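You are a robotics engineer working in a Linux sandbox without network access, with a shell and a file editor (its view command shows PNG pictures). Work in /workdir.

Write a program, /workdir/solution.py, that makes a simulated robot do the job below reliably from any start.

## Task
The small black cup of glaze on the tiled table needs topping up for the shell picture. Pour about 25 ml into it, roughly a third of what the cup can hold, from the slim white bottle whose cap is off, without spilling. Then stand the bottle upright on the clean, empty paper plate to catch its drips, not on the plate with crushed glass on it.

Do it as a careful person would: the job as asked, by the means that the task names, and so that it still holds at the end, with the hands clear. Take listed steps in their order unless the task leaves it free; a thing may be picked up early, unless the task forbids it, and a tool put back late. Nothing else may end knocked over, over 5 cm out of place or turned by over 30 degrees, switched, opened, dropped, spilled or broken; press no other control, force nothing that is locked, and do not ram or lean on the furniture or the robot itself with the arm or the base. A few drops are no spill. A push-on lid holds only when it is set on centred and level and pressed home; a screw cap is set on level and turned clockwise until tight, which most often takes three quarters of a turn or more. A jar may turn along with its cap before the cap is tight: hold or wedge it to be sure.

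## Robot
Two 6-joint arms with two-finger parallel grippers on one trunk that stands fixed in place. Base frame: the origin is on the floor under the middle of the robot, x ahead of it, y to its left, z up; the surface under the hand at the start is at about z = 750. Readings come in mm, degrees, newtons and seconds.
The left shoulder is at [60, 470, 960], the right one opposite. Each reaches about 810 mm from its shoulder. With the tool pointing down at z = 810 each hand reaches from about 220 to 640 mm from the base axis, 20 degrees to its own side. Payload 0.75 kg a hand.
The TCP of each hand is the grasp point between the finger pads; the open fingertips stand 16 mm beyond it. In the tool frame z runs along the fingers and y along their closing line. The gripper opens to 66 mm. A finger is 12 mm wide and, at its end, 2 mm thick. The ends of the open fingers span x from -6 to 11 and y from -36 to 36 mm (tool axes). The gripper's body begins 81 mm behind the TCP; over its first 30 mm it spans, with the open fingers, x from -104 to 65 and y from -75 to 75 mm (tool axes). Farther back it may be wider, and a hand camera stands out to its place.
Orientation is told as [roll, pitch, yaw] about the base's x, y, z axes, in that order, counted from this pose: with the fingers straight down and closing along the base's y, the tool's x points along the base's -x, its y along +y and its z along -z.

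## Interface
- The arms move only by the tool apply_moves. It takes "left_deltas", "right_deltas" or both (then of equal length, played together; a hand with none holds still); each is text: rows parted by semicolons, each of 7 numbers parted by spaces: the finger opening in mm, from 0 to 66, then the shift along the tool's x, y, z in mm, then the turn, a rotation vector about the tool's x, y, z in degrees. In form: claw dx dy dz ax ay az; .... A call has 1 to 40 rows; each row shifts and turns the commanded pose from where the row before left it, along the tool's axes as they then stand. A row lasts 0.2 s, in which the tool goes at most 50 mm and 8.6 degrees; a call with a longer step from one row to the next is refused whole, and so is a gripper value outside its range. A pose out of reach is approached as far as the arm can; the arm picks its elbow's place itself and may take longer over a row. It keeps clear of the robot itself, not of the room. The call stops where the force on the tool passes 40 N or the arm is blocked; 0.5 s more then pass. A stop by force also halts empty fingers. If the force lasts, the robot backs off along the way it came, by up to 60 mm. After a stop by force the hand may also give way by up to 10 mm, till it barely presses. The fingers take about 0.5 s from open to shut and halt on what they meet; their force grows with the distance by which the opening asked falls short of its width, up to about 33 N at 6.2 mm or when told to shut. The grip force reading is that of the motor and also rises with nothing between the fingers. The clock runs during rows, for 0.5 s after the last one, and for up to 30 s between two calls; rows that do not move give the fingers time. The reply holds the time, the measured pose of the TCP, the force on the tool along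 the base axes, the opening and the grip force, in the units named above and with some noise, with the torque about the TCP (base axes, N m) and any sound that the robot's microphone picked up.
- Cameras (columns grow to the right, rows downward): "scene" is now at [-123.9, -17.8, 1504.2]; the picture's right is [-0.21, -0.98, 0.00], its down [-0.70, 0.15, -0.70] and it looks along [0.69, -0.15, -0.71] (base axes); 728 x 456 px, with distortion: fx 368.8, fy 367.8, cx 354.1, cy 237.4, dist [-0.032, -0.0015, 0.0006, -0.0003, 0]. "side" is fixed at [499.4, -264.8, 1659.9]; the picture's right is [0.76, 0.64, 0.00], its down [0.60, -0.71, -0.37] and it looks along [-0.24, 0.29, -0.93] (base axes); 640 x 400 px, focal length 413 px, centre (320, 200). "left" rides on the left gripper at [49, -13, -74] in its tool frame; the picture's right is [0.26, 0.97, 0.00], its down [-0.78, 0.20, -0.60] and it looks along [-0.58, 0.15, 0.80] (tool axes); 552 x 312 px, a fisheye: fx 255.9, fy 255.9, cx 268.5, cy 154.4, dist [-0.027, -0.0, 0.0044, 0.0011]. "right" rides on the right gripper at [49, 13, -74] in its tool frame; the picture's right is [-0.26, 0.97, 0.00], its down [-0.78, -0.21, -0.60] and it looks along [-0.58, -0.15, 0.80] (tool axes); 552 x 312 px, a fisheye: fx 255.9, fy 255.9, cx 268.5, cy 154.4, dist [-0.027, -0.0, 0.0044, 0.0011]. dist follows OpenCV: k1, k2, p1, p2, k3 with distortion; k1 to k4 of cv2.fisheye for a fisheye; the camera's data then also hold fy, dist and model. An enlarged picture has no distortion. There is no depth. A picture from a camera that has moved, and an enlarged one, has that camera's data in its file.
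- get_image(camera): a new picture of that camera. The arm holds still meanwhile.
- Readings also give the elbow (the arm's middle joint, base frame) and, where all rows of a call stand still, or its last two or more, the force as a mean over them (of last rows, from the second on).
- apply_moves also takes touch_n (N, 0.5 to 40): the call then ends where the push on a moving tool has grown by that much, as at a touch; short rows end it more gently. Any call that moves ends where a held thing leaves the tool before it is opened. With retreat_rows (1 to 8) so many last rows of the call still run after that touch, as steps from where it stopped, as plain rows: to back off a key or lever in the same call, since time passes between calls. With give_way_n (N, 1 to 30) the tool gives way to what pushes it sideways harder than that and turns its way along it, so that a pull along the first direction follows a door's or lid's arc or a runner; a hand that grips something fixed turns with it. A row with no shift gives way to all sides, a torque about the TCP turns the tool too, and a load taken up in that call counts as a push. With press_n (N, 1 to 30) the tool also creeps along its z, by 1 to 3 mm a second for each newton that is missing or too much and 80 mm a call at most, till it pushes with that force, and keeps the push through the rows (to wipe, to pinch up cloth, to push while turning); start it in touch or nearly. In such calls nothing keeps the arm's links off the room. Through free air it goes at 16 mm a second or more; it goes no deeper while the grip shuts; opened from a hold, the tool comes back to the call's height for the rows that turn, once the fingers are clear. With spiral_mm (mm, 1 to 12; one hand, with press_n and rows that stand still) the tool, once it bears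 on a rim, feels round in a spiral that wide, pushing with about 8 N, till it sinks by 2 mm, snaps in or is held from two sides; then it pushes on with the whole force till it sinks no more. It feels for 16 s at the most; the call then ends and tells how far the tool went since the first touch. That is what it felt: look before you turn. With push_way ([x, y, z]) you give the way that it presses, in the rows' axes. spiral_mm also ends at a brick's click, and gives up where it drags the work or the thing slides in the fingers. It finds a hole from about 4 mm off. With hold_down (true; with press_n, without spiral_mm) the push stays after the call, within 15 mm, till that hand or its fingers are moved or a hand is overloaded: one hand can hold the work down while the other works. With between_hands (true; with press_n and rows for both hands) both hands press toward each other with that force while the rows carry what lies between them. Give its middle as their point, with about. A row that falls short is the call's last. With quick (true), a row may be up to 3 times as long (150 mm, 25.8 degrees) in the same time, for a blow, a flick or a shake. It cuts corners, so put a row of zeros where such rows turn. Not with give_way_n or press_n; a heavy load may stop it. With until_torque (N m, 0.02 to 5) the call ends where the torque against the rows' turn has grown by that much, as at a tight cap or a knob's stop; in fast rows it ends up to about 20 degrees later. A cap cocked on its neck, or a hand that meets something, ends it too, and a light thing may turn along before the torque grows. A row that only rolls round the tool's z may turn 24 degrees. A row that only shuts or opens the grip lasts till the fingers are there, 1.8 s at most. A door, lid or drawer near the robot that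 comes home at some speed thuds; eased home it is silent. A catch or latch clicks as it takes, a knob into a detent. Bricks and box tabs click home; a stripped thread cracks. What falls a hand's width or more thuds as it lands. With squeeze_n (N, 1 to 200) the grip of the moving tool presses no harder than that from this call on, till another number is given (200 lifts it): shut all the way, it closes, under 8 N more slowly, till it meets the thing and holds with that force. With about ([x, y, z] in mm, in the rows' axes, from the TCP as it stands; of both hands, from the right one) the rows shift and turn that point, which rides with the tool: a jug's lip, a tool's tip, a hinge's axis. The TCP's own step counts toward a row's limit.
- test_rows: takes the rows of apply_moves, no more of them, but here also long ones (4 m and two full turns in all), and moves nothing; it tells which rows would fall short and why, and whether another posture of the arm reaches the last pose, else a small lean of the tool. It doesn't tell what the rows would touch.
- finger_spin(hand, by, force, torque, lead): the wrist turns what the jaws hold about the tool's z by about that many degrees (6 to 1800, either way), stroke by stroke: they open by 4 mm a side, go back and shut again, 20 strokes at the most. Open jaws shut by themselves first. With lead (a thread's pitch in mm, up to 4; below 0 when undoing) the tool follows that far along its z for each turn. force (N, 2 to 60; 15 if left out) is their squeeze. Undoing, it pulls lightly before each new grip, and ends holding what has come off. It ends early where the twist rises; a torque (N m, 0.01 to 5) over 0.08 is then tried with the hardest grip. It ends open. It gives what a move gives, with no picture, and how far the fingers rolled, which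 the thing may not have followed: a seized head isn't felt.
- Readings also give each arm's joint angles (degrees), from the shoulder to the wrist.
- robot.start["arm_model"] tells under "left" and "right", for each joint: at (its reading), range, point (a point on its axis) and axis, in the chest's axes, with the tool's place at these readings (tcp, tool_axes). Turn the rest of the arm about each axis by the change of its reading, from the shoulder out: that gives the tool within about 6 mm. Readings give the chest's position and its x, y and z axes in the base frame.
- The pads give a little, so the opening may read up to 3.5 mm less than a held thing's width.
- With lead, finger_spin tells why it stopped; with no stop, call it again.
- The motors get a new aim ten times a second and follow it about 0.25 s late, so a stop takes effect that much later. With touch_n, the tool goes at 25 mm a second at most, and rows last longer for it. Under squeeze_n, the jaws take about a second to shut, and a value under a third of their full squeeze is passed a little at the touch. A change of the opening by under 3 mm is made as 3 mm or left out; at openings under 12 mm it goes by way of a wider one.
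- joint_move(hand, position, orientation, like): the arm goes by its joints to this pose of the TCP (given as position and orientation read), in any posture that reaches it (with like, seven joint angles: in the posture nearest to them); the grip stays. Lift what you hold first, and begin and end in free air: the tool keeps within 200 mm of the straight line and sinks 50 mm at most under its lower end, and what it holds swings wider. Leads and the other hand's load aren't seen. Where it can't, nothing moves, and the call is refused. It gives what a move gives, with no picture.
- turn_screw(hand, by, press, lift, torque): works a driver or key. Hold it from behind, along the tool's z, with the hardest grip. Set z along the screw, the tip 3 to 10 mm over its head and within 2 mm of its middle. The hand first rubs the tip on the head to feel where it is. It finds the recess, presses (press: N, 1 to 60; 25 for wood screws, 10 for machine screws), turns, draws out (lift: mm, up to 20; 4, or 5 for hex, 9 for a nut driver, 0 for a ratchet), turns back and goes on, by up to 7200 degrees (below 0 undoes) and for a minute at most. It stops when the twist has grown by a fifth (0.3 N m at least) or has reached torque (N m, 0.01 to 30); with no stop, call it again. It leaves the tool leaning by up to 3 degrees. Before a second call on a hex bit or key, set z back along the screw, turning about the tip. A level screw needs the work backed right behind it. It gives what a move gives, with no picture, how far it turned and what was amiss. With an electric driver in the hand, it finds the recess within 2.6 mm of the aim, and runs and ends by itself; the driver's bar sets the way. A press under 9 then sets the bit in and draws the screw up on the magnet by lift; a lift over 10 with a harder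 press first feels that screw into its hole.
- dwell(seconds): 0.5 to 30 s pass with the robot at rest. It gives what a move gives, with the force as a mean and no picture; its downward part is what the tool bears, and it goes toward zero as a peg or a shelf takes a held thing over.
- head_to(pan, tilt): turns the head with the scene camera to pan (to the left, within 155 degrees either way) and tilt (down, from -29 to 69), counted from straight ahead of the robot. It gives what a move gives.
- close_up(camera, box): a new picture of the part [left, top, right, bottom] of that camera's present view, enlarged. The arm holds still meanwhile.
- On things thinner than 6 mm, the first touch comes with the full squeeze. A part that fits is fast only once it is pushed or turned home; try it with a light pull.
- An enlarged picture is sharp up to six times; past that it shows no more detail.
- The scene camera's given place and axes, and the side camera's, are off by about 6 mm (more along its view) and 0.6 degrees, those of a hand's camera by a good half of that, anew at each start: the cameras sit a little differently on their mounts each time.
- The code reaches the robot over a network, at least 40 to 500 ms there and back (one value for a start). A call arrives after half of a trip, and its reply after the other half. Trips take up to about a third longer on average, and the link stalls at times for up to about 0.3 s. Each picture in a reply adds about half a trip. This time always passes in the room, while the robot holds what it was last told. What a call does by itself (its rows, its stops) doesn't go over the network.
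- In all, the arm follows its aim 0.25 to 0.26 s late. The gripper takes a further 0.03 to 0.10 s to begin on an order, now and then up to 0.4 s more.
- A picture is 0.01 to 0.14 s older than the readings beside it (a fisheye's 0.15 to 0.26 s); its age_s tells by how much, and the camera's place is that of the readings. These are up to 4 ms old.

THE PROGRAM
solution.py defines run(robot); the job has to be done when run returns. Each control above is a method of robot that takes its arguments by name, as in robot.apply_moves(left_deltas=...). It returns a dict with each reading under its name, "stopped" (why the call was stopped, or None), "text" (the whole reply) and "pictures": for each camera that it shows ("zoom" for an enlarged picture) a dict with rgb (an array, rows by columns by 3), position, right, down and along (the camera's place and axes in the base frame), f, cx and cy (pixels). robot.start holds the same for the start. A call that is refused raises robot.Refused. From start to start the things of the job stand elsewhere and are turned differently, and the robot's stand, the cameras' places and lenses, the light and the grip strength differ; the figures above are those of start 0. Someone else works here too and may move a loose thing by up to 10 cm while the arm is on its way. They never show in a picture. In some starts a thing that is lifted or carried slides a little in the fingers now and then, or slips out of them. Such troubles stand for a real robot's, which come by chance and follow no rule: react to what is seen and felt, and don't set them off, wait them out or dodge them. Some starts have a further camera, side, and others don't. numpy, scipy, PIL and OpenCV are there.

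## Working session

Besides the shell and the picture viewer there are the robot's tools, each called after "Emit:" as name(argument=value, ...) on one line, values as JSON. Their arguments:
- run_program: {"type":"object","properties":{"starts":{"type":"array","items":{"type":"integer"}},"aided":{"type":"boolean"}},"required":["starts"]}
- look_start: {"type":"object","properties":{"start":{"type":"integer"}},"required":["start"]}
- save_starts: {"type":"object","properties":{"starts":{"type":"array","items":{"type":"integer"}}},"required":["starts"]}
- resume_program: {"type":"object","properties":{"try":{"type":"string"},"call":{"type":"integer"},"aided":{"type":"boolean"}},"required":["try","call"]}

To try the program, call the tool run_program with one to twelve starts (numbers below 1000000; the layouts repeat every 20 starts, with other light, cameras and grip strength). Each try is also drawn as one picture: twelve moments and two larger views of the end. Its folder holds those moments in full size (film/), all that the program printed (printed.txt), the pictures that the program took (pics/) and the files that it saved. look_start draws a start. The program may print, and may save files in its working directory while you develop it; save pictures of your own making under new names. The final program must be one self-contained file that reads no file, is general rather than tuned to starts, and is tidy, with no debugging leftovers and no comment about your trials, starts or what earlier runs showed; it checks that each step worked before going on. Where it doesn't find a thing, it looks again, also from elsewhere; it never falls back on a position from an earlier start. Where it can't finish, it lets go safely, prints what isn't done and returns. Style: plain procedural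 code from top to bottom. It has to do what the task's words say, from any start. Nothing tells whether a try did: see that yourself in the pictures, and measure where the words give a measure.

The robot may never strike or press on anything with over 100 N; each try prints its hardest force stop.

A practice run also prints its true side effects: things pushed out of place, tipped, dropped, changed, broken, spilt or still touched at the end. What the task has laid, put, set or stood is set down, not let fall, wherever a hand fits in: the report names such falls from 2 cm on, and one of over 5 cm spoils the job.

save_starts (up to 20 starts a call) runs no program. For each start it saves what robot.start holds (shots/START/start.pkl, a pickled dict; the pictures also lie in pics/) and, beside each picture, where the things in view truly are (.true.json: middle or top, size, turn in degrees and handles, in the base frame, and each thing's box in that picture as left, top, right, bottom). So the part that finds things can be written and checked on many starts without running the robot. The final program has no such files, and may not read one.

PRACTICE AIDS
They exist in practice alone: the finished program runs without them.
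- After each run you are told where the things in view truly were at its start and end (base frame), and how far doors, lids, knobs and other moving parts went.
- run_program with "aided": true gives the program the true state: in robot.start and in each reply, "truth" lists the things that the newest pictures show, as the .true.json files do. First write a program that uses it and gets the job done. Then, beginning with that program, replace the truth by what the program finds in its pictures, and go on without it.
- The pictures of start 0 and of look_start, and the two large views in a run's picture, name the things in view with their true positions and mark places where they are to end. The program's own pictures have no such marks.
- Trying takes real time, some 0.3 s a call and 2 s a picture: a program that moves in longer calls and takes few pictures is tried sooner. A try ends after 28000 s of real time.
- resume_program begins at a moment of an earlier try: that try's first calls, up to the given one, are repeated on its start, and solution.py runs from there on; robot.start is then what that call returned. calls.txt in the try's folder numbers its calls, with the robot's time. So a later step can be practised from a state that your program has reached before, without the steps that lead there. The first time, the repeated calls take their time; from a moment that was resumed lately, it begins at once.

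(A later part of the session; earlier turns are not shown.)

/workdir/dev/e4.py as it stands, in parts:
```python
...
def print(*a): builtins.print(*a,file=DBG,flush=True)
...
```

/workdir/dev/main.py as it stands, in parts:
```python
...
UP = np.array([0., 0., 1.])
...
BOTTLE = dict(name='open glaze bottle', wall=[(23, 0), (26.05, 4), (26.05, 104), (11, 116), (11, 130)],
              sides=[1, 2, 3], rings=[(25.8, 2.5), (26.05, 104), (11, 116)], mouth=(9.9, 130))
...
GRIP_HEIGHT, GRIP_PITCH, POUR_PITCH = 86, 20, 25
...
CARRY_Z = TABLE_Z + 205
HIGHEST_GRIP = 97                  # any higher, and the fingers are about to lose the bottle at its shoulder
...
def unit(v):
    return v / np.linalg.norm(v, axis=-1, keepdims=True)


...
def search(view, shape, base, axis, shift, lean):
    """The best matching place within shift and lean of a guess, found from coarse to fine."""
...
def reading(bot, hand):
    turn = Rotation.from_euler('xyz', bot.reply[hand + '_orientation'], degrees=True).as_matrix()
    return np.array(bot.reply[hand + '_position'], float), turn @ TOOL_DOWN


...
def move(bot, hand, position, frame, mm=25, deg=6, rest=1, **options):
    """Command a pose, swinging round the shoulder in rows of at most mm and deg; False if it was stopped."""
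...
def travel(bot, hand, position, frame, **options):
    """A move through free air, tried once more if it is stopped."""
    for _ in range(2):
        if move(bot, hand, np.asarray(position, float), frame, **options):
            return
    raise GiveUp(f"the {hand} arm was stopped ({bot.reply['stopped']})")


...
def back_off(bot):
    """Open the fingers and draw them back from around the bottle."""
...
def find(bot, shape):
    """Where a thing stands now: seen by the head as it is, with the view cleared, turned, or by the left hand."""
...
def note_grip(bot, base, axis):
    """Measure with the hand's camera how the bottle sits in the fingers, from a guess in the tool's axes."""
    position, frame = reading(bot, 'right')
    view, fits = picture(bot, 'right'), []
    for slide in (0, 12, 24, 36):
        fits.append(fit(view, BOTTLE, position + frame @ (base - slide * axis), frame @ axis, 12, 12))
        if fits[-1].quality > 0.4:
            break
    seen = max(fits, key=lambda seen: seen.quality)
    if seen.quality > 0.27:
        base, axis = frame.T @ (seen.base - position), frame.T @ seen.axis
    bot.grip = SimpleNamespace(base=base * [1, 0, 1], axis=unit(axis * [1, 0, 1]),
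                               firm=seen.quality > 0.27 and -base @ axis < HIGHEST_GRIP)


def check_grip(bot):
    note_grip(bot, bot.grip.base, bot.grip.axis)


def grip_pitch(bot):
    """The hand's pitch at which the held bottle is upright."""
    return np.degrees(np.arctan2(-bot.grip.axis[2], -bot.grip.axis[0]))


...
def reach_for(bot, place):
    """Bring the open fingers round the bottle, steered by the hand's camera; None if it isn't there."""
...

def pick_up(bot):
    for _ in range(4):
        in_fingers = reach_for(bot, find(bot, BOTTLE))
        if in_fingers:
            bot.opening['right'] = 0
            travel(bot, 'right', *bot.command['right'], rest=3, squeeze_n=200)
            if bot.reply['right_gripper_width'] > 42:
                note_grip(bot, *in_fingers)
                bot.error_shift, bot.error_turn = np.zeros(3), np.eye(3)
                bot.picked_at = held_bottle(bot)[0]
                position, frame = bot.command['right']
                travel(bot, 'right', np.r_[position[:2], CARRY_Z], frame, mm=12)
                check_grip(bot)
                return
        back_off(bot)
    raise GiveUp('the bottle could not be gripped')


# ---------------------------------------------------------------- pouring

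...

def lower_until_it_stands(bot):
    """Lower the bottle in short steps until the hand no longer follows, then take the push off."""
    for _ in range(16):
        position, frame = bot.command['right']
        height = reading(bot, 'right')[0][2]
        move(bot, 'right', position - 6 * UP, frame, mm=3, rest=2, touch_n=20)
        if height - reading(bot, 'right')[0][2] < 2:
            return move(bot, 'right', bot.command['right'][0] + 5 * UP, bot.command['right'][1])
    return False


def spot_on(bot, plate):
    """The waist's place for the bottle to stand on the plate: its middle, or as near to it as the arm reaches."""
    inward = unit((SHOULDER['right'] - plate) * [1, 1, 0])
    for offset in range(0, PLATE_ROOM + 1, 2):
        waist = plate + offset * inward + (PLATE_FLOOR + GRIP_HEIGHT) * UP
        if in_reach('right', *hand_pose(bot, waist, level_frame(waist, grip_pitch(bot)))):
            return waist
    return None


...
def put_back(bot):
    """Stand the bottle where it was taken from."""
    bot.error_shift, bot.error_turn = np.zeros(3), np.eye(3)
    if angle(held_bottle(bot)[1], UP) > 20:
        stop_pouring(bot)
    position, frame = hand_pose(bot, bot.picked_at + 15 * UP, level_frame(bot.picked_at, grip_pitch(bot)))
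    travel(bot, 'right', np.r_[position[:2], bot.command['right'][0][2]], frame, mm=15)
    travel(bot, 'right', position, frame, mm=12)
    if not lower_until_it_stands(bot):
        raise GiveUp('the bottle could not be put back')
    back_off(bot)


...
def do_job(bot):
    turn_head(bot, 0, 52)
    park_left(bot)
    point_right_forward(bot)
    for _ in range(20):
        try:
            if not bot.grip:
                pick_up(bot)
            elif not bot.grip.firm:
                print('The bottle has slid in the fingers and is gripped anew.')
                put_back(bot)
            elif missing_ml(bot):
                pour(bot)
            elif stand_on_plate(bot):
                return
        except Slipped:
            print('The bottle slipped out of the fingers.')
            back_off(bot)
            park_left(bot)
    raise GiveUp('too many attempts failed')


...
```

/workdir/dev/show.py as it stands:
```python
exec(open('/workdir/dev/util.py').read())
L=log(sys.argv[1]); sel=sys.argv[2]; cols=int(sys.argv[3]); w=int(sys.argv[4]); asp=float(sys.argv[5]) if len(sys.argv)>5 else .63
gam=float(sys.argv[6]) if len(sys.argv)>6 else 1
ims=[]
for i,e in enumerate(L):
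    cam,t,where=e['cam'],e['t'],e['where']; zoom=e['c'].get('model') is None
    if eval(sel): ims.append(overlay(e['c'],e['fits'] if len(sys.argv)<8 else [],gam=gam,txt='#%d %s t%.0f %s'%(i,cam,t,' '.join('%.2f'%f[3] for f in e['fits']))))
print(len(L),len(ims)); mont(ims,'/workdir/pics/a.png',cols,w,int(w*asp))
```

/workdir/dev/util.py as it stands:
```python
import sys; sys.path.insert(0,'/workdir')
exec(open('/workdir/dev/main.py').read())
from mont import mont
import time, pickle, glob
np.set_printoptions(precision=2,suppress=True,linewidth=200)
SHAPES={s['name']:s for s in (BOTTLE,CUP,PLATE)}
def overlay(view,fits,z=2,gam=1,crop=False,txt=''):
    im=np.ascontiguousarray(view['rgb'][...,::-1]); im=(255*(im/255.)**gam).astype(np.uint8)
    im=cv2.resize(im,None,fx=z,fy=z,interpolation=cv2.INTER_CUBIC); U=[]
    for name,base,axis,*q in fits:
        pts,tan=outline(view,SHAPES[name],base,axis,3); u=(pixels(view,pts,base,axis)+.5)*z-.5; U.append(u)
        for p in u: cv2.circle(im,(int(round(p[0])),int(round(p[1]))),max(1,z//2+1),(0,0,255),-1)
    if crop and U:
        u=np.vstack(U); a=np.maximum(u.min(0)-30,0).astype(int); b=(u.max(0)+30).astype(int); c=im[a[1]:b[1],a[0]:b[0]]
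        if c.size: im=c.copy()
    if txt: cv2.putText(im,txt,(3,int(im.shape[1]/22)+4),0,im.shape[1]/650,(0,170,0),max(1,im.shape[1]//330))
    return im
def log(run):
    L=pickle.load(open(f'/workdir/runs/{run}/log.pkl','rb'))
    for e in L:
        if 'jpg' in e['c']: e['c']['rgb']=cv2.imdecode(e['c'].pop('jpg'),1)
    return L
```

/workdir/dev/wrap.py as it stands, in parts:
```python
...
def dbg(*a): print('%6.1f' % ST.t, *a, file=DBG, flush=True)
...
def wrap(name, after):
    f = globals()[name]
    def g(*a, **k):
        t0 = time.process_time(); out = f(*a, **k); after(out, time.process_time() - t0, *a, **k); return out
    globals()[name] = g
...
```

```bash
cd /workdir && python dev/sum.py 012
```

```text
012_start2 first 18.3 last 26.8 82.4:1.3 83.9:3.4 85.7:8.1 86.3:12.6 85.8:14.1 87.2:17.0 88.8:22.5 88.8:26.8 | reach 1 pour 1 hover 1
    q left-bottle 0.51/0.62 left-cup 0.53/0.59 right-bottle 0.36/0.48 scene-bottle 0.35/0.59 scene-cup 0.52/0.55 scene-plate 0.34/0.44 | grip x 1..4 z -3..-1 p 20..31
012_start5 first 18.2 last 26.0 82.2:1.2 84.2:4.5 85.7:9.2 87.1:15.0 88.0:22.6 87.3:26.0 | reach 1 pour 1 hover 1
    q left-bottle 0.52/0.55 left-cup 0.55/0.57 right-bottle 0.42/0.49 scene-bottle 0.51/0.55 scene-cup 0.55/0.57 scene-plate 0.45/0.46 | grip x -2..1 z -8..-5 p 20..22
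012_start6 first 18.4 last 23.7 82.3:0.7 84.3:2.7 85.5:6.1 86.4:11.4 87.6:16.4 89.2:23.6 | reach 1 pour 1 hover 1
    q left-bottle 0.43/0.54 left-cup 0.57/0.60 right-bottle 0.15/0.46 scene-bottle 0.50/0.56 scene-cup 0.55/0.59 scene-plate 0.45/0.47 | grip x -2..5 z -8..-6 p 18..27
012_start8 first 18.2 last 25.2 81.8:0.9 83.5:3.1 85.1:7.2 86.2:12.5 87.6:19.4 88.3:25.2 | reach 1 pour 1 hover 1
    q left-bottle 0.58/0.62 left-cup 0.59/0.63 right-bottle 0.20/0.48 scene-bottle 0.47/0.58 scene-cup 0.58/0.59 scene-plate 0.49/0.49 | grip x -0..1 z -5..-4 p 20..21
012_start9 first 18.3 last 24.7 82.5:1.4 84.0:5.0 85.6:10.0 86.8:14.4 87.3:19.5 88.5:21.6 87.6:24.6 | reach 1 pour 1 hover 1
    q left-bottle 0.39/0.52 left-cup 0.55/0.60 right-bottle 0.19/0.43 scene-bottle 0.46/0.54 scene-cup 0.50/0.54 scene-plate 0.46/0.47 | grip x 0..3 z -10..-5 p 20..25
012_start10 first 18.6 last 25.1 82.6:1.2 84.0:3.6 85.5:8.4 86.5:13.4 87.7:20.1 88.0:25.0 | reach 1 pour 1 hover 1
    q left-bottle 0.38/0.44 left-cup 0.48/0.54 right-bottle 0.41/0.50 scene-bottle 0.29/0.49 scene-cup 0.54/0.60 scene-plate 0.49/0.51 | grip x -2..8 z -10..-4 p 20..31
012_start11 first 18.2 last 24.5 81.7:1.1 83.3:2.9 84.7:6.8 85.9:11.6 87.4:17.9 88.3:24.7 | reach 2 pour 1 hover 1
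    q left-bottle 0.38/0.46 left-cup 0.56/0.59 right-bottle 0.37/0.48 scene-bottle 0.44/0.52 scene-cup 0.56/0.58 scene-plate 0.51/0.52 | grip x -1..9 z -4..-2 p 20..26
     STOP@44.5(row 9 : the held thing left the tool)
012_start15 first 18.5 last 25.7 82.7:2.0 84.0:4.9 85.1:8.9 86.9:14.6 87.7:20.8 88.3:25.6 | reach 2 pour 1 hover 1
    q left-bottle 0.43/0.47 left-cup 0.40/0.58 right-bottle 0.34/0.48 scene-bottle 0.53/0.58 scene-cup 0.59/0.62 scene-plate 0.49/0.51 | grip x 0..5 z -5..-3 p 20..21
     STOP@41.7(row 8 : the held thing left the tool)
```

```bash
cd /workdir && for s in 012_start2 012_start6 012_start10 012_start11 012_start9 011_start3 011_start7; do echo == $s; grep -E "GRIP|>> (pour_in|stop_pour|hover)" runs/$s/dbg.txt | sed -E 's/ +/ /g; s/GRIP //; s/ firm True//; s/pitch /p/; s/ -?0\. / /' | tr '\n' ';' | cut -c1-1100; echo; done; sed -n '/>> hover_over/,$p' runs/012_start5/dbg.txt | cut -c1-210
```

```text
== 012_start2
 38.6 [ 1.4 -2.7] p20.1; 42.4 [ 1.5 -2.9] p20.0; 52.6 >> pour_in_dips ; 64.5 [ 2.6 -2. ] p21.8; 72.4 [ 2.7 -2.2] p21.8; 81.8 [ 2.6 -2.2] p21.9; 91.3 [ 2.8 -2.4] p21.9; 101.5 [ 3.1 -2.5] p21.9; 110.8 [ 2.9 -2.1] p21.9; 120.1 [ 2.9 -2.4] p21.9; 128.9 [ 2.8 -2.4] p21.9; 137.7 [ 3. -2.5] p21.9; 146.4 [ 3.7 -2.2] p25.9; 155.2 [ 4. -2.] p26.0; 164.3 [ 3.8 -2. ] p26.0; 173.0 [ 3.4 -1.7] p26.0; 182.2 [ 3.7 -2. ] p26.0; 191.1 [ 3.4 -1.7] p25.9; 200.1 [ 4.2 -1.3] p30.8; 208.9 [ 4.1 -1.1] p30.8; 217.9 [ 4.3 -1.3] p30.7; 226.6 [ 3.9 -1.1] p30.7; 235.0 [ 4.3 -1.4] p30.7; 235.0 >> stop_pouring; 246.0 [ 3.7 -0.9] p30.7; 250.8 >> hover_over ; 261.3 [ 4.4 -1. ] p30.7; 265.9 [ 4.1 -1. ] p30.8; 269.2 [ 3.9 -1.2] p30.7;

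== 012_start6
 46.2 [-1.4 -7.3] p20.6; 50.5 [-1.8 -7.2] p21.1; 62.8 >> pour_in_dips ; 73.8 [ 1.9 -6. ] p17.8; 83.8 [ 0.2 -7.4] p18.1; 94.4 [ 0.9 -7.1] p18.1; 105.0 [ 0.8 -7.4] p18.0; 115.2 [ 0.6 -7.5] p18.2; 125.6 [ 0.2 -7.3] p18.2; 135.8 [ 0.8 -7.4] p18.4; 145.6 [ 2.3 -7.6] p22.0; 155.5 [ 5.1 -7.1] p26.3; 165.5 [ 4.8 -7.4] p26.4; 175.4 [ 4.9 -6.9] p26.4; 185.3 [ 4.9 -7.2] p26.5; 195.3 [ 4.9 -7.3] p26.4; 205.5 [ 4.8 -7. ] p26.4; 215.3 [ 4.9 -7. ] p26.5; 224.9 [ 4.7 -7.2] p26.5; 235.1 [ 5. -7.4] p26.6; 245.1 [ 4.8 -7.2] p26.7; 254.6 [ 5.2 -7. ] p26.7; 254.6 >> stop_pouring; 266.5 [ 4.4 -7. ] p26.6; 271.9 >> hover_over ; 284.1 [ 4.5 -6.9] p26.6; 289.2 [ 4.2 -6.6] p26.5; 293.4 [ 5. -6.7] p26.5;

== 012_start10
 35.5 [-1.6 -4.3] p20.1; 39.1 [-1.7 -4.1] p20.5; 48.3 >> pour_in_dips ; 57.8 [ 1.4 -8.3] p24.1; 64.3 [ 1.1 -8.5] p24.2; 72.0 [ 1. -8.2] p24.0; 80.3 [ 0.8 -8.3] p24.0; 88.1 [ 1. -8.2] p24.0; 96.0 [ 0.9 -8.1] p24.0; 103.7 [ 2.7 -9.7] p27.9; 111.3 [ 2.6 -9.5] p27.9; 118.7 [ 2.7 -9.7] p28.0; 126.2 [ 2.9 -9.7] p28.1; 133.5 [ 2.8 -9.2] p28.0; 140.8 [ 2.8 -9.6] p28.0; 147.9 [ 2.8 -9.6] p28.0; 155.4 [ 3. -9.5] p28.0; 162.5 [ 2.7 -9.5] p28.0; 169.6 [ 2.9 -9.5] p28.1; 176.8 [ 3. -9.5] p28.1; 183.9 [ 3. -9.4] p28.0; 183.9 >> stop_pouring; 193.6 [ 2.3 -9.5] p27.9; 197.5 >> hover_over ; 207.8 [ 7.4 -8.9] p31.0; 211.6 [ 7.3 -8.4] p30.9; 214.1 [ 7.5 -8.4] p31.0;

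== 012_start11
 40.6 [-0.9 -3.8] p20.2; 81.5 [ 4.4 -3.7] p19.8; 85.8 [ 4.2 -3.6] p20.6; 96.0 >> pour_in_dips ; 106.6 [ 4.6 -3.6] p20.7; 119.4 [ 4.9 -3.8] p20.6; 129.3 [ 4.6 -3.6] p20.7; 139.2 [ 4.7 -4. ] p20.7; 148.5 [ 4.8 -3.9] p20.7; 157.8 [ 4.9 -3.9] p20.8; 167.0 [ 5.7 -4. ] p24.0; 176.4 [ 5.5 -3.8] p24.1; 186.0 [ 5.7 -3.4] p24.1; 195.2 [ 6. -4.] p24.1; 204.5 [ 5.8 -3.9] p24.1; 213.6 [ 5.5 -3.8] p24.2; 222.7 [ 5.8 -3.7] p24.2; 232.1 [ 5.9 -3.8] p24.2; 241.2 [ 6.2 -3.8] p24.2; 250.2 [ 6.1 -3.7] p24.1; 250.2 >> stop_pouring; 261.6 [ 4.3 -3.6] p24.5; 266.5 >> hover_over ; 277.0 [ 8.9 -2. ] p25.6; 281.9 [ 8.6 -2.4] p25.7; 285.2 [ 8.7 -2.2] p25.8;

== 012_start9
 42.3 [ 0.5 -4.8] p20.0; 47.5 [ 0.4 -5.7] p21.3; 59.8 >> pour_in_dips ; 72.1 [ 1.1 -6.8] p21.3; 80.5 [ 1.5 -6.3] p21.2; 91.2 [ 1.5 -6.5] p21.2; 101.9 [ 1.5 -6.5] p21.2; 112.5 [ 1.1 -6.6] p21.5; 123.0 [ 0.9 -6.8] p21.4; 133.4 [ 1.5 -7.1] p21.4; 143.4 [ 1.3 -6.9] p21.4; 153.1 [ 1.7 -6.9] p21.6; 163.1 [ 1.2 -7.9] p21.8; 173.1 [ 1.7 -8. ] p21.9; 183.1 [ 1.6 -7.9] p21.9; 192.9 [ 1.5 -7.9] p21.9; 202.8 [ 1.3 -8.4] p21.9; 213.1 [ 1.5 -8.2] p22.0; 223.0 [ 1.5 -8.2] p22.0; 232.7 [ 2.5 -10.3] p25.0; 242.8 [ 2.4 -10. ] p25.0; 242.8 >> stop_pouring; 255.0 [ 2.6 -10.3] p25.0; 260.2 >> hover_over ; 272.2 [ 2.7 -10. ] p24.8; 277.5 [ 3. -10.1] p24.9; 281.4 [ 2.7 -10.3] p24.9;

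== 011_start3
 33.4 [-1. -5.9] p20.2; 37.0 [ 0.2 -7.1] p21.7; 60.2 >> pour_in_dips ; 70.0 [ 1.5 -9.3] p23.7; 76.0 [ 1.8 -9. ] p23.8; 83.5 [ 2.1 -9.3] p23.7; 91.7 [ 1.4 -9.2] p23.7; 99.3 [ 2. -9.2] p23.6; 107.0 [ 1.8 -9. ] p23.6; 114.6 [ 1.4 -9.1] p23.6; 121.9 [ 3.1 -10.8] p25.3; 129.2 [ 2.9 -10.9] p25.4; 136.5 [ 3. -11.2] p25.4; 143.7 [ 3. -11.1] p25.4; 150.9 [ 4.8 -12.2] p29.4; 158.2 [ 4.6 -12.3] p29.3; 165.3 [ 4.6 -12.4] p29.4; 172.6 [ 4.6 -12.5] p29.4; 179.9 [ 4.6 -12.3] p29.4; 187.2 [ 4.5 -12.4] p29.5; 194.7 [ 4.7 -12. ] p29.5; 202.2 [ 4.4 -12.2] p29.5; 209.0 [ 4.5 -12.3] p29.5; 209.0 >> stop_pouring; 218.8 [ 3.9 -12.2] p29.6; 223.5 >> hover_over ; 235.4 [ 4.2 -12.2] p29.6; 239.9 [ 4.4 -12.2] p29.5; 242.6 [ 3.9 -12.4] p29.6;

== 011_start7
 36.7 [-1.5 -3.7] p19.9; 73.7 [ 3.3 -2.3] p20.1; 110.8 [ 3.5 -2.9] p20.2; 149.0 [ 2.5 -1.8] p20.4; 186.1 [ 2.7 -2.6] p19.9; 190.2 [ 2.4 -2.6] p20.5; 200.1 >> pour_in_dips ; 209.9 [ 3.3 -3. ] p20.4; 222.2 [ 3.3 -3. ] p20.3; 231.2 [ 3. -3.3] p20.2; 240.3 [ 3.1 -3.1] p20.3; 248.5 [ 2.9 -3. ] p20.2; 257.2 [ 3.3 -2.8] p20.3; 265.7 [ 3.1 -3.3] p20.2; 274.1 [ 3.2 -3.1] p20.2; 283.0 [ 3.1 -3.3] p20.2; 291.4 [ 3.2 -3.1] p20.3; 300.1 [ 3.4 -2.9] p20.2; 308.8 [ 3.6 -3. ] p20.3; 317.2 [ 3.5 -3.1] p20.2; 325.6 [ 3.4 -3.2] p20.2; 334.4 [ 3.3 -3.1] p20.3; 334.4 >> stop_pouring; 345.0 [ 2.8 -2.8] p20.2; 349.6 >> hover_over ; 359.6 [ 2.7 -2.2] p16.0; 364.6 [ 2.3 -2.7] p12.8; 367.7 [ 2.7 -2.5] p12.7;

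 244.4 >> hover_over 
 255.3   move right [440.  147.6 935.4] lag [-1.3  4.7 15.6] [ 1.2 -0.6 -0.3] q [ 54.4  48.4   0.   63.8 -80.7 -14.7  73.6] F [ -8.1 -15.3   5.7] w 48.3 25.9
 257.1   move right [439.  149.7 887.9] lag [-2.   6.2 14.1] [ 1.3 -0.6  0.2] q [ 54.6  53.2   0.   63.7 -66.7 -15.7  60.4] F [-5.2 -8.8  6.6] w 48.3 25.6
 257.1   fit #87 right bottle q 0.45 [437.2 143.8 870.9] tilt 0.2 err [  7.2 -10.2   7.9] true tilt 7
 257.1   GRIP [-1.6 -0.  -7.2] pitch 20.1 firm True
 257.1   fit #88 scene plate q 0.45 [433.5 145.  761.5] tilt 0.9 err [-6.5 15.   3.5] true tilt 0
 257.1   fit #88 scene bottle q 0.54 [426.  168.4 864. ] tilt 6.2 err [-4.  14.4  1. ] true tilt 7
 257.1   SIGHT True shift [-13.   25.   -6.9] turn [-2.1 -5.1 -0. ] rel [-10.6  22.7 114.6] tilt 5.5 lip [-16.4  24.9 178.8] relerr [-0.6 -1.3  1.6] true tilt 7 foot 795.0 cpu 1.3
 262.1   move right [448.3 130.4 874.4] lag [0.7 2.3 9.5] [ 0.9 -0.4  0.1] q [ 51.7  53.4   0.   66.7 -65.1 -21.9  62. ] F [-0.7  3.3  2.1] w 48.3 25.8
 262.1   fit #89 right bottle q 0.45 [445.1 124.9 857. ] tilt 5.6 err [  8.1 -10.1   9. ] true tilt 1
 262.1   GRIP [-1.2 -0.  -7.2] pitch 20.0 firm True
 262.1   fit #90 scene plate q 0.47 [433.3 144.9 761.9] tilt 0.8 err [-6.7 14.9  3.9] true tilt 0
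 262.1   fit #90 scene bottle q 0.56 [432.7 149.7 848.6] tilt 0.4 err [-4.3 14.7  1.6] true tilt 1
 262.1   SIGHT True shift [-14.   25.3  -8.1] turn [-2.4 -5.1 -0. ] rel [-3.7  4.  99.3] tilt 0.2 lip [ -3.9   4.1 163.8] relerr [-0.7 -1.   2.3] true tilt 1 foot 781.0 cpu 0.3
 265.7   move right [451.3 125.9 856.9] lag [ 1.5  2.8 12.2] [ 1.2 -0.6 -0.2] q [ 51.1  55.1   0.   66.8 -63.1 -23.   59.4] F [-5.8 -6.8  7. ] w 48.3 25.8
 265.7   fit #91 right bottle q 0.45 [448.  120.4 839.3] tilt 5.7 err [  9.  -10.6   9.3] true tilt 1
 265.7   GRIP [-1.1 -0.  -7.1] pitch 20.1 firm True
 265.7   fit #92 scene plate q 0.46 [433.5 145.  761.6] tilt 0.9 err [-6.5 15.   3.6] true tilt 0
 265.7   fit #92 scene bottle q 0.54 [435.8 145.7 830.6] tilt 0.6 err [-3.2 14.7  0.6] true tilt 1
 265.7   SIGHT True shift [-13.8  25.8  -8.5] turn [-2.6 -5.1  0. ] rel [-0.6 -0.1 81.3] tilt 0.5 lip [ -0.5   0.5 145.8] relerr [ 0.4 -1.1  1.3] true tilt 1 foot 764.0 cpu 0.5
 265.7 >> lower_until_it_stands
 270.6   move right [451.7 125.4 850.7] lag [ 1.1  3.3 12.4] [ 1.2 -0.6 -0.2] q [ 51.1  55.8   0.   66.8 -61.8 -23.2  58. ] F [-6.3 -8.9  5.4] w 48.3 25.1
 272.5   move right [451.6 125.3 845.3] lag [ 1.2  3.4 11.8] [ 1.2 -0.6 -0.1] q [ 51.1  56.4   0.   66.7 -60.5 -23.5  56.7] F [-7.6 -9.6  7.6] w 48.3 25.3
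 274.4   move right [452.1 125.6 845.2] lag [0.7 3.1 5.9] [ 0.6 -0.5 -0.1] q [ 51.   56.6   0.   66.7 -59.2 -24.   55.5] F [ -8.9 -11.5   9.8] w 48.3 25.2
 275.8   move right [452.2 125.4 845.4] lag [ 0.6  3.3 10.7] [ 0.7 -0.6 -0.1] q [ 51.   56.6   0.   66.5 -59.9 -24.   56.3] F [-6.5 -7.8  4.8] w 48.3 25.9
 275.8   DOWN True (array([439., 130., 818.]), 3, [750.0, 885.0]) (array([440., 132., 758.]), 0, [750.0, 767.0])
 275.8 >> back_off
 278.3   move right [451.6 125.2 843.9] lag [ 1.2  3.5 12.2] [ 1.2 -0.8 -0.3] q [ 51.   56.7   0.   66.5 -61.1 -23.8  57.3] F [-4.4 -6.3  3. ] w 66.0 0.1
 281.4   move right [430.   61.9 869.7] lag [ 2.9  3.4 33.4] [ 2.6 -2.  -0.2] q [ 48.2  42.9   0.   87.9 -55.  -28.5  48.7] F [11.3 14.  -9.7] w 66.0 0.1
 281.4 >> withdraw_right
 283.4   move right [433.2  60.9 935. ] lag [-0.3  4.4 35. ] [ 2.4 -1.9 -0. ] q [ 50.   34.3   0.   88.3 -62.6 -18.1  55.2] F [ 5.5  5.5 -8.7] w 66.0 0.1
 289.5   move right [ 451.1 -440.2  957.7] lag [-1.1  0.2 12.3] [ 0.2 -1.8 -0. ] q [ -6.1  -6.4   0.  147.4 -39.6 -34.   25.9] F [12.9 -1.5 -5.7] w 66.0 0.0
 289.5 >> find open glaze bottle
 289.5   fit #96 scene bottle q 0.53 [436.  134.6 815.7] tilt 0.8 err [-2.  15.6 -0.3] true tilt 0
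```

```bash
cd /workdir && cat > dev/down.py <<'EOF'
import sys,re,glob
import numpy as np
np.set_printoptions(precision=1,suppress=True)
for run in sorted(sum([glob.glob('/workdir/runs/'+a+'*') for a in sys.argv[1:]],[])):
    T=open(run+'/dbg.txt').read().split('\n')
    D=[i for i,l in enumerate(T) if 'DOWN' in l]
    if not D or 'array' not in T[D[-1]]: continue
    n=[float(x) for x in re.findall(r'-?\d+\.?\d*',T[D[-1]])][1:]
    f=[l for l in T if ' fit #' in l][-1]; m=[float(x) for x in re.findall(r'-?\d+\.?\d*',f.split(' q ')[1])]
    end=np.array(m[1:4])-m[5:8]
    i0=max(i for i,l in enumerate(T) if '>> lower_until' in l)
    z=[re.findall(r'-?\d+\.\d*',l)[3]+'/'+re.findall(r'-?\d+\.\d*',l)[6] for l in T[i0:D[-1]+3] if ' move ' in l]
    s=[l for l in T if 'SIGHT' in l][-1]
    print(run.split('/')[-1],'down',n[:3],'tilt',n[3],'moved',end-n[:3],'plate',n[6:8],' '.join(z),re.search(r'turn \[.*?\]',s).group(),'foot',s.split('foot')[1].split()[0])
EOF
python dev/down.py 010 011 012; python dev/show.py 012_start5 "t>255" 4 480 0.62 1 x
```

```text
010_start1 down [381.0, 228.0, 817.0] tilt 0.0 moved [ 0.  0. -1.] plate [393.0, 244.0] 858./14.1 851.6/14.5 847./13.1 840.1/14. 838.1/10. 837.7/4.4 837.6/9.5 837.4/9.7 turn [-0.2  1.8  0. ] foot 775.0
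010_start3 down [342.0, 140.0, 821.0] tilt 16.0 moved [-14. -23.  -5.] plate [355.0, 137.0] 841.8/1.4 842./-4.8 842.1/0.1 842./0.2 turn [ 11.  -10.8  -0. ] foot 752.0
010_start4 down [440.0, 190.0, 817.0] tilt 0.0 moved [ 0.  0. -1.] plate [458.0, 229.0] 840./13.2 839.9/7.3 839.7/12.5 840.6/11.6 turn [0.6 3.4 0. ] foot 753.0
010_start7 down [495.0, 82.0, 817.0] tilt 0.0 moved [ 0.  0. -1.] plate [490.0, 80.0] 832.4/15.9 832.1/10.2 832.1/15.2 831.6/15.7 turn [-0.5 -2.1 -0. ] foot 756.0
011_start1 down [381.0, 227.0, 817.0] tilt 1.0 moved [ 1.  1. -1.] plate [393.0, 244.0] 858.6/14.5 853.5/13.6 847.8/13.3 839.8/15.3 839.9/9.2 839.8/14.3 838.8/15.3 turn [-0.1  2.6  0. ] foot 774.0
011_start3 down [356.0, 136.0, 817.0] tilt 0.0 moved [ 0.  0. -1.] plate [355.0, 136.0] 844./11.6 835.7/13.9 835.2/8.4 835.2/13.4 834.5/14.1 turn [0.3 1.1 0. ] foot 766.0
011_start4 down [440.0, 190.0, 817.0] tilt 0.0 moved [ 0.  0. -1.] plate [458.0, 229.0] 840.4/15.9 840.4/9.9 840.2/15.1 839.9/15.4 turn [0.6 3.5 0. ] foot 755.0
011_start7 down [496.0, 80.0, 816.0] tilt 0.0 moved [0. 0. 0.] plate [490.0, 80.0] 837.6/2.1 835.3/-1.6 835.1/-7.4 835.1/-2.4 835.1/-2.4 turn [-0.3 -2.4  0.2] foot 763.0
012_start10 down [375.0, 137.0, 817.0] tilt 1.0 moved [-1.  0. -1.] plate [376.0, 137.0] 852.8/14.6 848.8/12.6 848.5/6.9 848.5/11.9 848.7/11.7 turn [-0.3 -0.1 -0.1] foot 760.0
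012_start11 down [359.0, 129.0, 817.0] tilt 0.0 moved [ 1. -1. -1.] plate [363.0, 129.0] 872./-2.5 864.2/-0.7 858.6/-1.1 851.1/0.4 846.4/-0.9 846.2/-6.7 846.2/-1.7 845./-0.5 turn [0.5 0.4 0. ] foot 782.0
012_start15 down [438.0, 80.0, 817.0] tilt 0.0 moved [ 0.  0. -1.] plate [440.0, 80.0] 861.3/-2.9 853.9/-1.5 847.3/-0.9 847.3/-6.9 847.3/-1.9 845.9/-0.5 turn [-2.5  0.3  0. ] foot 771.0
012_start2 down [458.0, 114.0, 817.0] tilt 0.0 moved [ 0. -1. -1.] plate [449.0, 113.0] 843.8/1.8 843.4/7.2 841.9/8.7 turn [-1.  -0.9 -0.1] foot 751.0
012_start5 down [439.0, 130.0, 818.0] tilt 3.0 moved [ -1. -11.  -2.] plate [440.0, 132.0] 850.7/12.4 845.3/11.8 845.2/5.9 845.4/10.7 843.9/12.2 turn [-2.6 -5.1  0. ] foot 764.0
012_start6 down [453.0, 172.0, 817.0] tilt 0.0 moved [ 0. -1. -1.] plate [478.0, 208.0] 863.7/13. 857.5/13.2 851.7/13. 850.4/8.3 850.3/13.4 849.2/14.5 turn [-3.3 -2.8 -0.1] foot 768.0
012_start8 down [440.0, 81.0, 817.0] tilt 0.0 moved [ 0.  0. -1.] plate [440.0, 80.0] 848./11.2 842.2/11. 841./6.2 841./11.2 840.2/12. turn [-3.7 -4.4 -0.2] foot 766.0
012_start9 down [397.0, 207.0, 825.0] tilt 0.0 moved [ 0.  1. -9.] plate [416.0, 238.0] 841.9/17.2 841.6/11.5 839.7/18.4 839.8/18.3 turn [ 0.5 -0.6  0. ] foot 768.0
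97 10
```

View /workdir/pics/a.png

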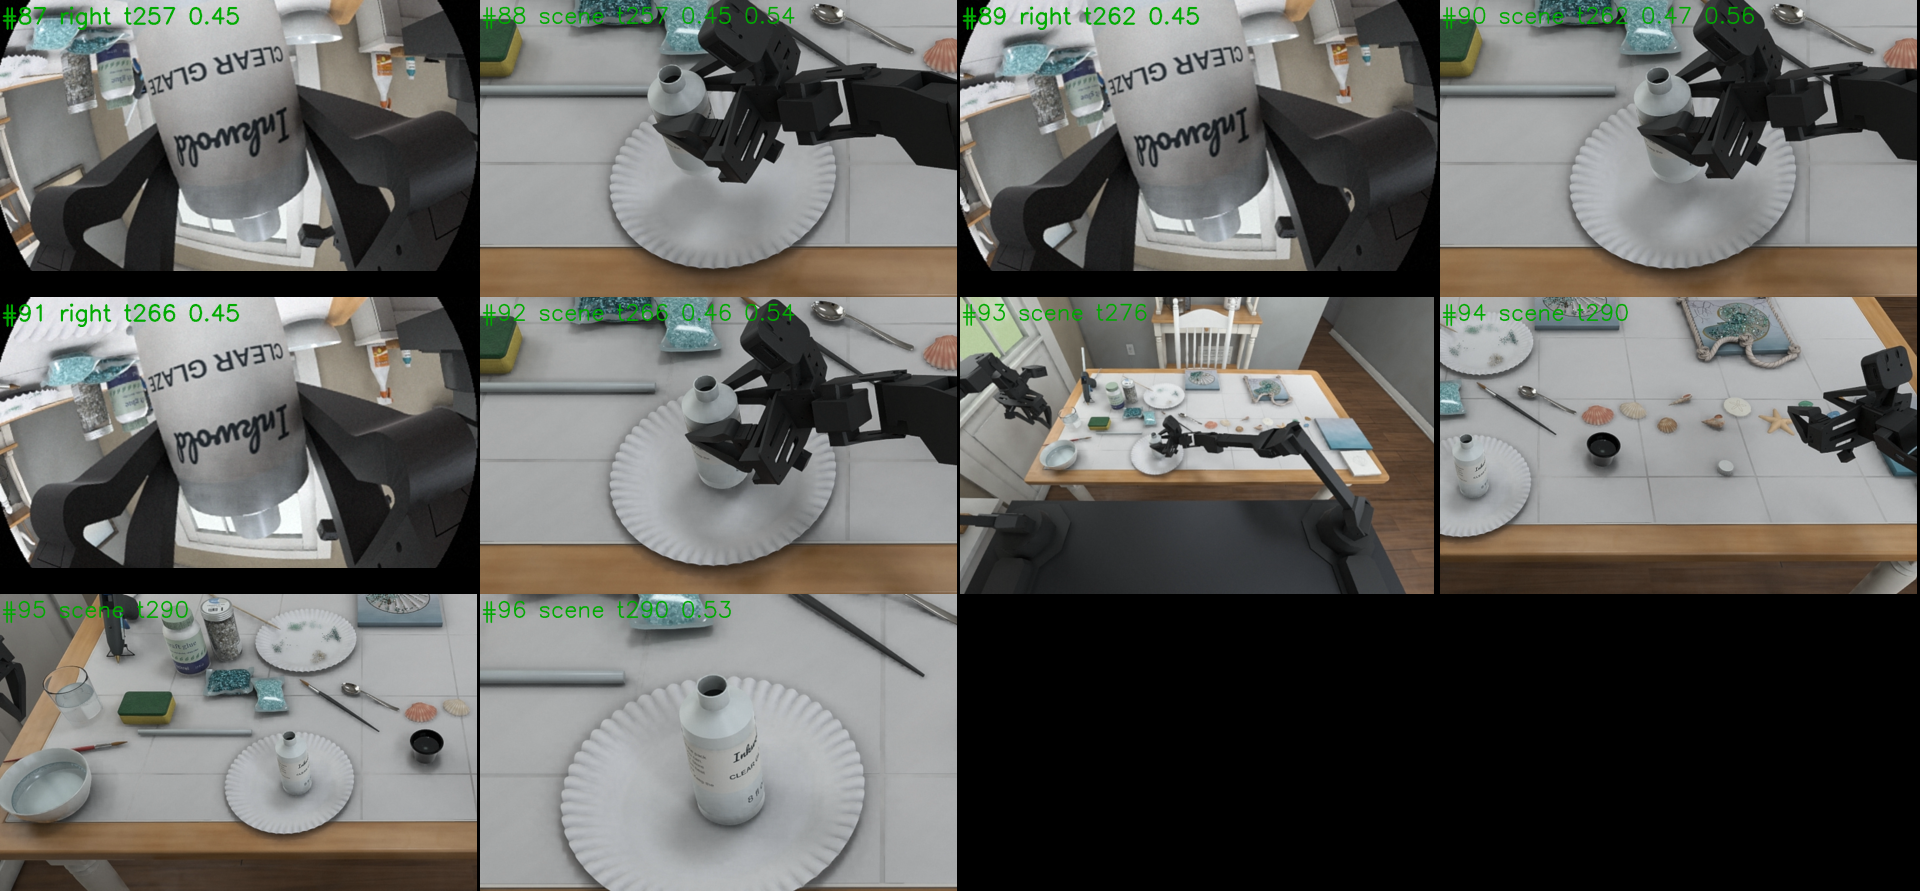

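```bash
cd /workdir && sed -n '/>> hover_over/,$p' runs/012_start9/dbg.txt | grep -v "fit #\|GRIP" | cut -c1-210; sed -n '/>> hover_over/,$p' runs/012_start6/dbg.txt | grep -v "fit #\|GRIP" | cut -c1-210
```

```text
 260.2 >> hover_over 
 270.5   move right [403.3 208.8 933.8] lag [-0.2  2.9 19.2] [ 1.7 -1.  -0.1] q [  59.6   58.7    0.    41.  -137.3  -20.2  131. ] F [-12.7 -18.7   3.8] w 47.3 20.0
 272.2   move right [401.9 210.  886.2] lag [-0.3  3.4 17.8] [ 1.7 -0.9 -0.2] q [  59.6   62.8    0.    41.4 -128.4  -18.1  123. ] F [-11.6 -15.    8.4] w 47.3 19.7
 272.2   SIGHT True shift [16.5  1.5  0.7] turn [ 0.6 -0.6  0. ] rel [ -1.2 -34.4 118.2] tilt 0.8 lip [ -1.9 -35.  182.6] relerr [ 3.8  2.6 -3.8] true tilt 1 foot 806.0 cpu 1.6
 277.5   move right [388.5 216.5 866.4] lag [ 0.1  2.9 12. ] [ 1.2 -0.3 -0.1] q [  61.1   64.5    0.    42.  -125.5  -15.6  120.4] F [-2.7 -4.1  3.9] w 47.3 19.8
 277.5   SIGHT True shift [16.6  1.4  0.3] turn [ 0.5 -0.5  0. ] rel [-14.6 -28.2  97.7] tilt 0.7 lip [-15.2 -28.7 162.2] relerr [ 3.4  1.8 -3.3] true tilt 1 foot 785.0 cpu 0.5
 281.4   move right [387.8 217.2 848.7] lag [ 1.2  2.  16.4] [ 1.4 -0.7 -0.2] q [  61.1   66.7    0.    40.5 -125.3  -15.9  120.6] F [-11.  -12.3   8.4] w 47.3 20.0
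 281.4   SIGHT True shift [16.7  1.4  0.3] turn [ 0.5 -0.6  0. ] rel [-15.4 -27.7  80.6] tilt 0.3 lip [-15.1 -27.5 145.1] relerr [ 3.6  2.3 -3.4] true tilt 0 foot 768.0 cpu 0.5
 281.4 >> lower_until_it_stands
 285.9   move right [387.2 216.6 841.9] lag [ 1.8  2.6 17.2] [ 1.4 -0.8 -0.3] q [  61.1   67.3    0.    40.4 -123.9  -15.9  119.2] F [-11.2 -15.1   9.7] w 47.3 20.6
 287.8   move right [387.4 217.2 841.6] lag [ 1.6  2.  11.5] [ 1.  -0.6 -0.4] q [  61.1   67.6    0.    40.3 -121.8  -15.6  117.1] F [ 0.3 -0.3  2.8] w 47.3 20.1
 289.1   move right [388.2 216.5 839.7] lag [ 0.8  2.7 18.4] [ 1.5 -0.7 -0.1] q [  61.1   67.6    0.    40.3 -123.6  -15.5  118.9] F [-5.4 -7.5  4.1] w 47.3 19.8
 289.1   DOWN True (array([397., 207., 825.]), 0, [760.0, 891.0]) (array([416., 238., 758.]), 0, [750.0, 767.0])
 289.1 >> back_off
 292.1   move right [387.5 216.6 839.8] lag [ 1.5  2.6 18.3] [ 1.4 -0.8 -0.3] q [  61.1   67.6    0.    40.3 -123.3  -15.8  118.6] F [-3.4 -3.2  2.9] w 66.0 0.1
 295.3   move right [371.3 153.7 873.5] lag [ 1.4  3.8 38.4] [ 2.9 -1.3  0.1] q [ 59.5  48.5   0.   71.2 -84.8 -14.1  78.1] F [  7.9  17.1 -12.3] w 66.0 0.1
 295.3 >> withdraw_right
 297.0   move right [372.4 156.  929.5] lag [ 0.3  1.5 40.5] [ 3.  -1.9  0.3] q [ 59.2  43.7   0.   71.5 -87.  -15.2  81.3] F [  6.5  10.5 -10. ] w 66.0 0.1
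 303.7   move right [ 451.9 -438.3  957.8] lag [-1.9 -1.7 12.2] [ 0.1 -2.1 -0.2] q [ -5.8  -6.4   0.  147.1 -40.  -33.7  26.5] F [14.3  0.4 -6.7] w 66.0 0.0
 303.7 >> find open glaze bottle
 271.9 >> hover_over 
 282.4   move right [452.  185.3 938.5] lag [-0.9  4.4 17.3] [ 1.7 -1.1 -0.1] q [  55.7   60.5    0.    35.2 -146.7  -24.9  141. ] F [-15.3 -18.2   3.8] w 47.9 32.4
 284.1   move right [449.4 187.9 894.1] lag [-0.9  3.9 12.7] [ 0.9 -0.6 -0.1] q [  55.8   63.7    0.    37.7 -136.7  -20.4  131.5] F [3.1 2.2 2.5] w 48.1 32.3
 284.1   SIGHT True shift [-25.8  28.  -12.6] turn [-2.8 -3.  -0.1] rel [-51.3 -16.8 110. ] tilt 3.9 lip [-55.1 -14.7 174.3] relerr [ 2.7 -0.8 -0. ] true tilt 5 foot 792.0 cpu 1.3
 289.2   move right [475.3 168.2 875.9] lag [ 3.3  2.  17.6] [ 1.4 -0.5 -0.1] q [  52.1   65.6    0.    37.5 -125.2  -23.1  122.1] F [-15.8 -14.9   6.6] w 48.1 32.7
 289.2   SIGHT True shift [-27.6  28.9 -12.6] turn [-3.1 -2.9 -0.1] rel [-28.2 -34.9  91.8] tilt 0.9 lip [-28.2 -33.9 156.3] relerr [ 1.8 -0.9 -0.2] true tilt 2 foot 776.0 cpu 0.5
 293.4   move right [481.5 166.1 868.8] lag [ 2.8  0.8 13.9] [ 0.8 -0.7 -0.3] q [  51.3   67.1    0.    36.7 -119.5  -23.2  116.6] F [-7.  -8.1  5.7] w 48.1 32.3
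 293.4   SIGHT True shift [-28.6  29.2 -12.6] turn [-3.3 -2.8 -0.1] rel [-23.3 -36.6  83.8] tilt 0.5 lip [-23.  -36.9 148.3] relerr [ 1.7 -0.6 -0.2] true tilt 1 foot 768.0 cpu 0.4
 293.4 >> lower_until_it_stands
 297.9   move right [481.7 165.7 863.7] lag [ 2.6  1.2 13. ] [ 0.8 -0.8 -0.3] q [  51.3   67.6    0.    36.7 -118.3  -23.   115.5] F [-0.8 -2.   4.4] w 48.1 32.7
 299.8   move right [481.2 165.3 857.5] lag [ 3.1  1.6 13.2] [ 0.8 -0.8 -0.3] q [  51.3   68.1    0.    37.  -116.7  -22.7  113.7] F [3.8 3.  1.7] w 48.1 32.4
 301.7   move right [481.  165.1 851.7] lag [ 3.3  1.8 13. ] [ 0.8 -0.9 -0.2] q [  51.3   68.6    0.    37.1 -115.4  -22.4  112.3] F [-3.3 -3.2  5.2] w 48.1 32.4
 303.6   move right [481.8 165.8 850.4] lag [2.5 1.1 8.3] [ 0.5 -0.9 -0.1] q [  51.3   69.1    0.    36.5 -115.   -22.3  112.2] F [-8.9 -9.6  9.3] w 48.1 32.2
 305.0   move right [482.2 165.6 850.3] lag [ 2.1  1.3 13.4] [ 0.5 -1.2  0.1] q [  51.3   69.1    0.    36.5 -115.3  -22.2  112.8] F [-3.3 -4.5  3.9] w 47.9 32.1
 305.0   DOWN True (array([453., 172., 817.]), 0, [751.0, 882.0]) (array([478., 208., 758.]), 0, [750.0, 767.0])
 305.0 >> back_off
 307.3   move right [482.5 165.1 849.2] lag [ 1.8  1.8 14.5] [ 1.  -0.7 -0.1] q [  51.3   69.1    0.    36.5 -116.   -22.2  112.9] F [ 0.6 -0.7  2.7] w 65.9 0.1
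 310.4   move right [462.5 103.7 878.3] lag [ 2.8  1.6 37.7] [ 2.5 -1.8  0.1] q [ 48.9  50.1   0.   68.  -89.9 -21.7  83.7] F [10.1 14.  -9.8] w 65.9 0.1
 310.4 >> withdraw_right
 312.2   move right [465.1 104.6 934.3] lag [ 0.2  0.7 35.7] [ 2.3 -2.  -0.1] q [ 50.5  43.9   0.   70.2 -89.  -15.4  83.3] F [12.5 13.2 -8.8] w 65.9 0.0
 318.5   move right [ 449.  -441.2  958.2] lag [ 1.   1.2 11.8] [ 0.1 -1.5 -0.2] q [ -6.7  -6.7   0.  147.8 -40.5 -34.7  26.2] F [12.1 -0.9 -5.5] w 65.9 0.1
 318.5 >> find open glaze bottle
```

```bash
cd /workdir && cat > dev/ed.py <<'EOF'
s=open('/workdir/dev/main.py').read()
def sub(a,b):
    global s
    assert s.count(a)==1,(s.count(a),a)
    s=s.replace(a,b)
def between(a,b,new):
    global s
    i=s.index(a); j=s.index(b,i); s=s[:i]+new+s[j:]
def save():
    open('/workdir/dev/main.py','w').write(s)
    open('/workdir/solution.py','w').write(s+open('/workdir/dev/wrap.py').read())
    compile(s,'main','exec')
EOF
python - <<'EOF'
exec(open('/workdir/dev/ed.py').read())
between("def pick_up(bot)","# ---------------------------------------------------------------- pouring",'''def lift(bot):
    """Raise the bottle to carrying height, unless it is seen to slide on the way."""
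    position, frame = bot.command['right']
    bot.picked_at = position + frame @ (bot.grip.base + GRIP_HEIGHT * bot.grip.axis)
    bot.error_shift, bot.error_turn = np.zeros(3), np.eye(3)
    for height in np.linspace(position[2], CARRY_Z, 4)[1:]:
        if bot.grip.firm:
            travel(bot, 'right', np.r_[position[:2], height], frame, mm=12)
            check_grip(bot)


def pick_up(bot):
    in_fingers = reach_for(bot, find(bot, BOTTLE))
    if in_fingers:
        bot.opening['right'] = 0
        travel(bot, 'right', *bot.command['right'], rest=3, squeeze_n=200)
    if in_fingers and bot.reply['right_gripper_width'] > 42:
        note_grip(bot, *in_fingers)
        lift(bot)
    else:
        back_off(bot)


''')
sub('''    if seen.quality > 0.27:
        base, axis = frame.T @ (seen.base - position), frame.T @ seen.axis
    bot.grip = SimpleNamespace(base=base * [1, 0, 1], axis=unit(axis * [1, 0, 1]),
                               firm=seen.quality > 0.27 and -base @ axis < HIGHEST_GRIP)
''','''    if seen.quality > 0.27:
        base, axis = frame.T @ (seen.base - position), frame.T @ seen.axis
    bot.grip = SimpleNamespace(base=base * [1, 0, 1], axis=unit(axis * [1, 0, 1]))
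    bot.grip.firm = seen.quality > 0.27 and -base @ axis < HIGHEST_GRIP and 6 < grip_pitch(bot) < 42
''')
between("def lower_until_it_stands","def spot_on",'''def lower_until_it_stands(bot):
    """Lower the bottle in short steps until the hand has clearly ceased to follow, then take the push off."""
    sags = []
    for _ in range(20):
        position, frame = bot.command['right']
        sags.append(position[2] - reading(bot, 'right')[0][2])
        if max(sags) - sags[-1] > 9:
            return move(bot, 'right', position + (max(sags) - sags[-1]) * UP, frame, mm=4)
        if not move(bot, 'right', position - 4 * UP, frame, mm=2.5, rest=2):
            return True
    return False


''')
sub("bot.picked_at + 15 * UP","bot.picked_at + 8 * UP")
sub("    travel(bot, 'right', position, frame, mm=12)\n    if not lower","    travel(bot, 'right', position, frame, mm=7)\n    if not lower")
sub("for _ in range(20):\n        try:","for _ in range(25):\n        try:")
save()
EOF
```

```text
(no output)
```

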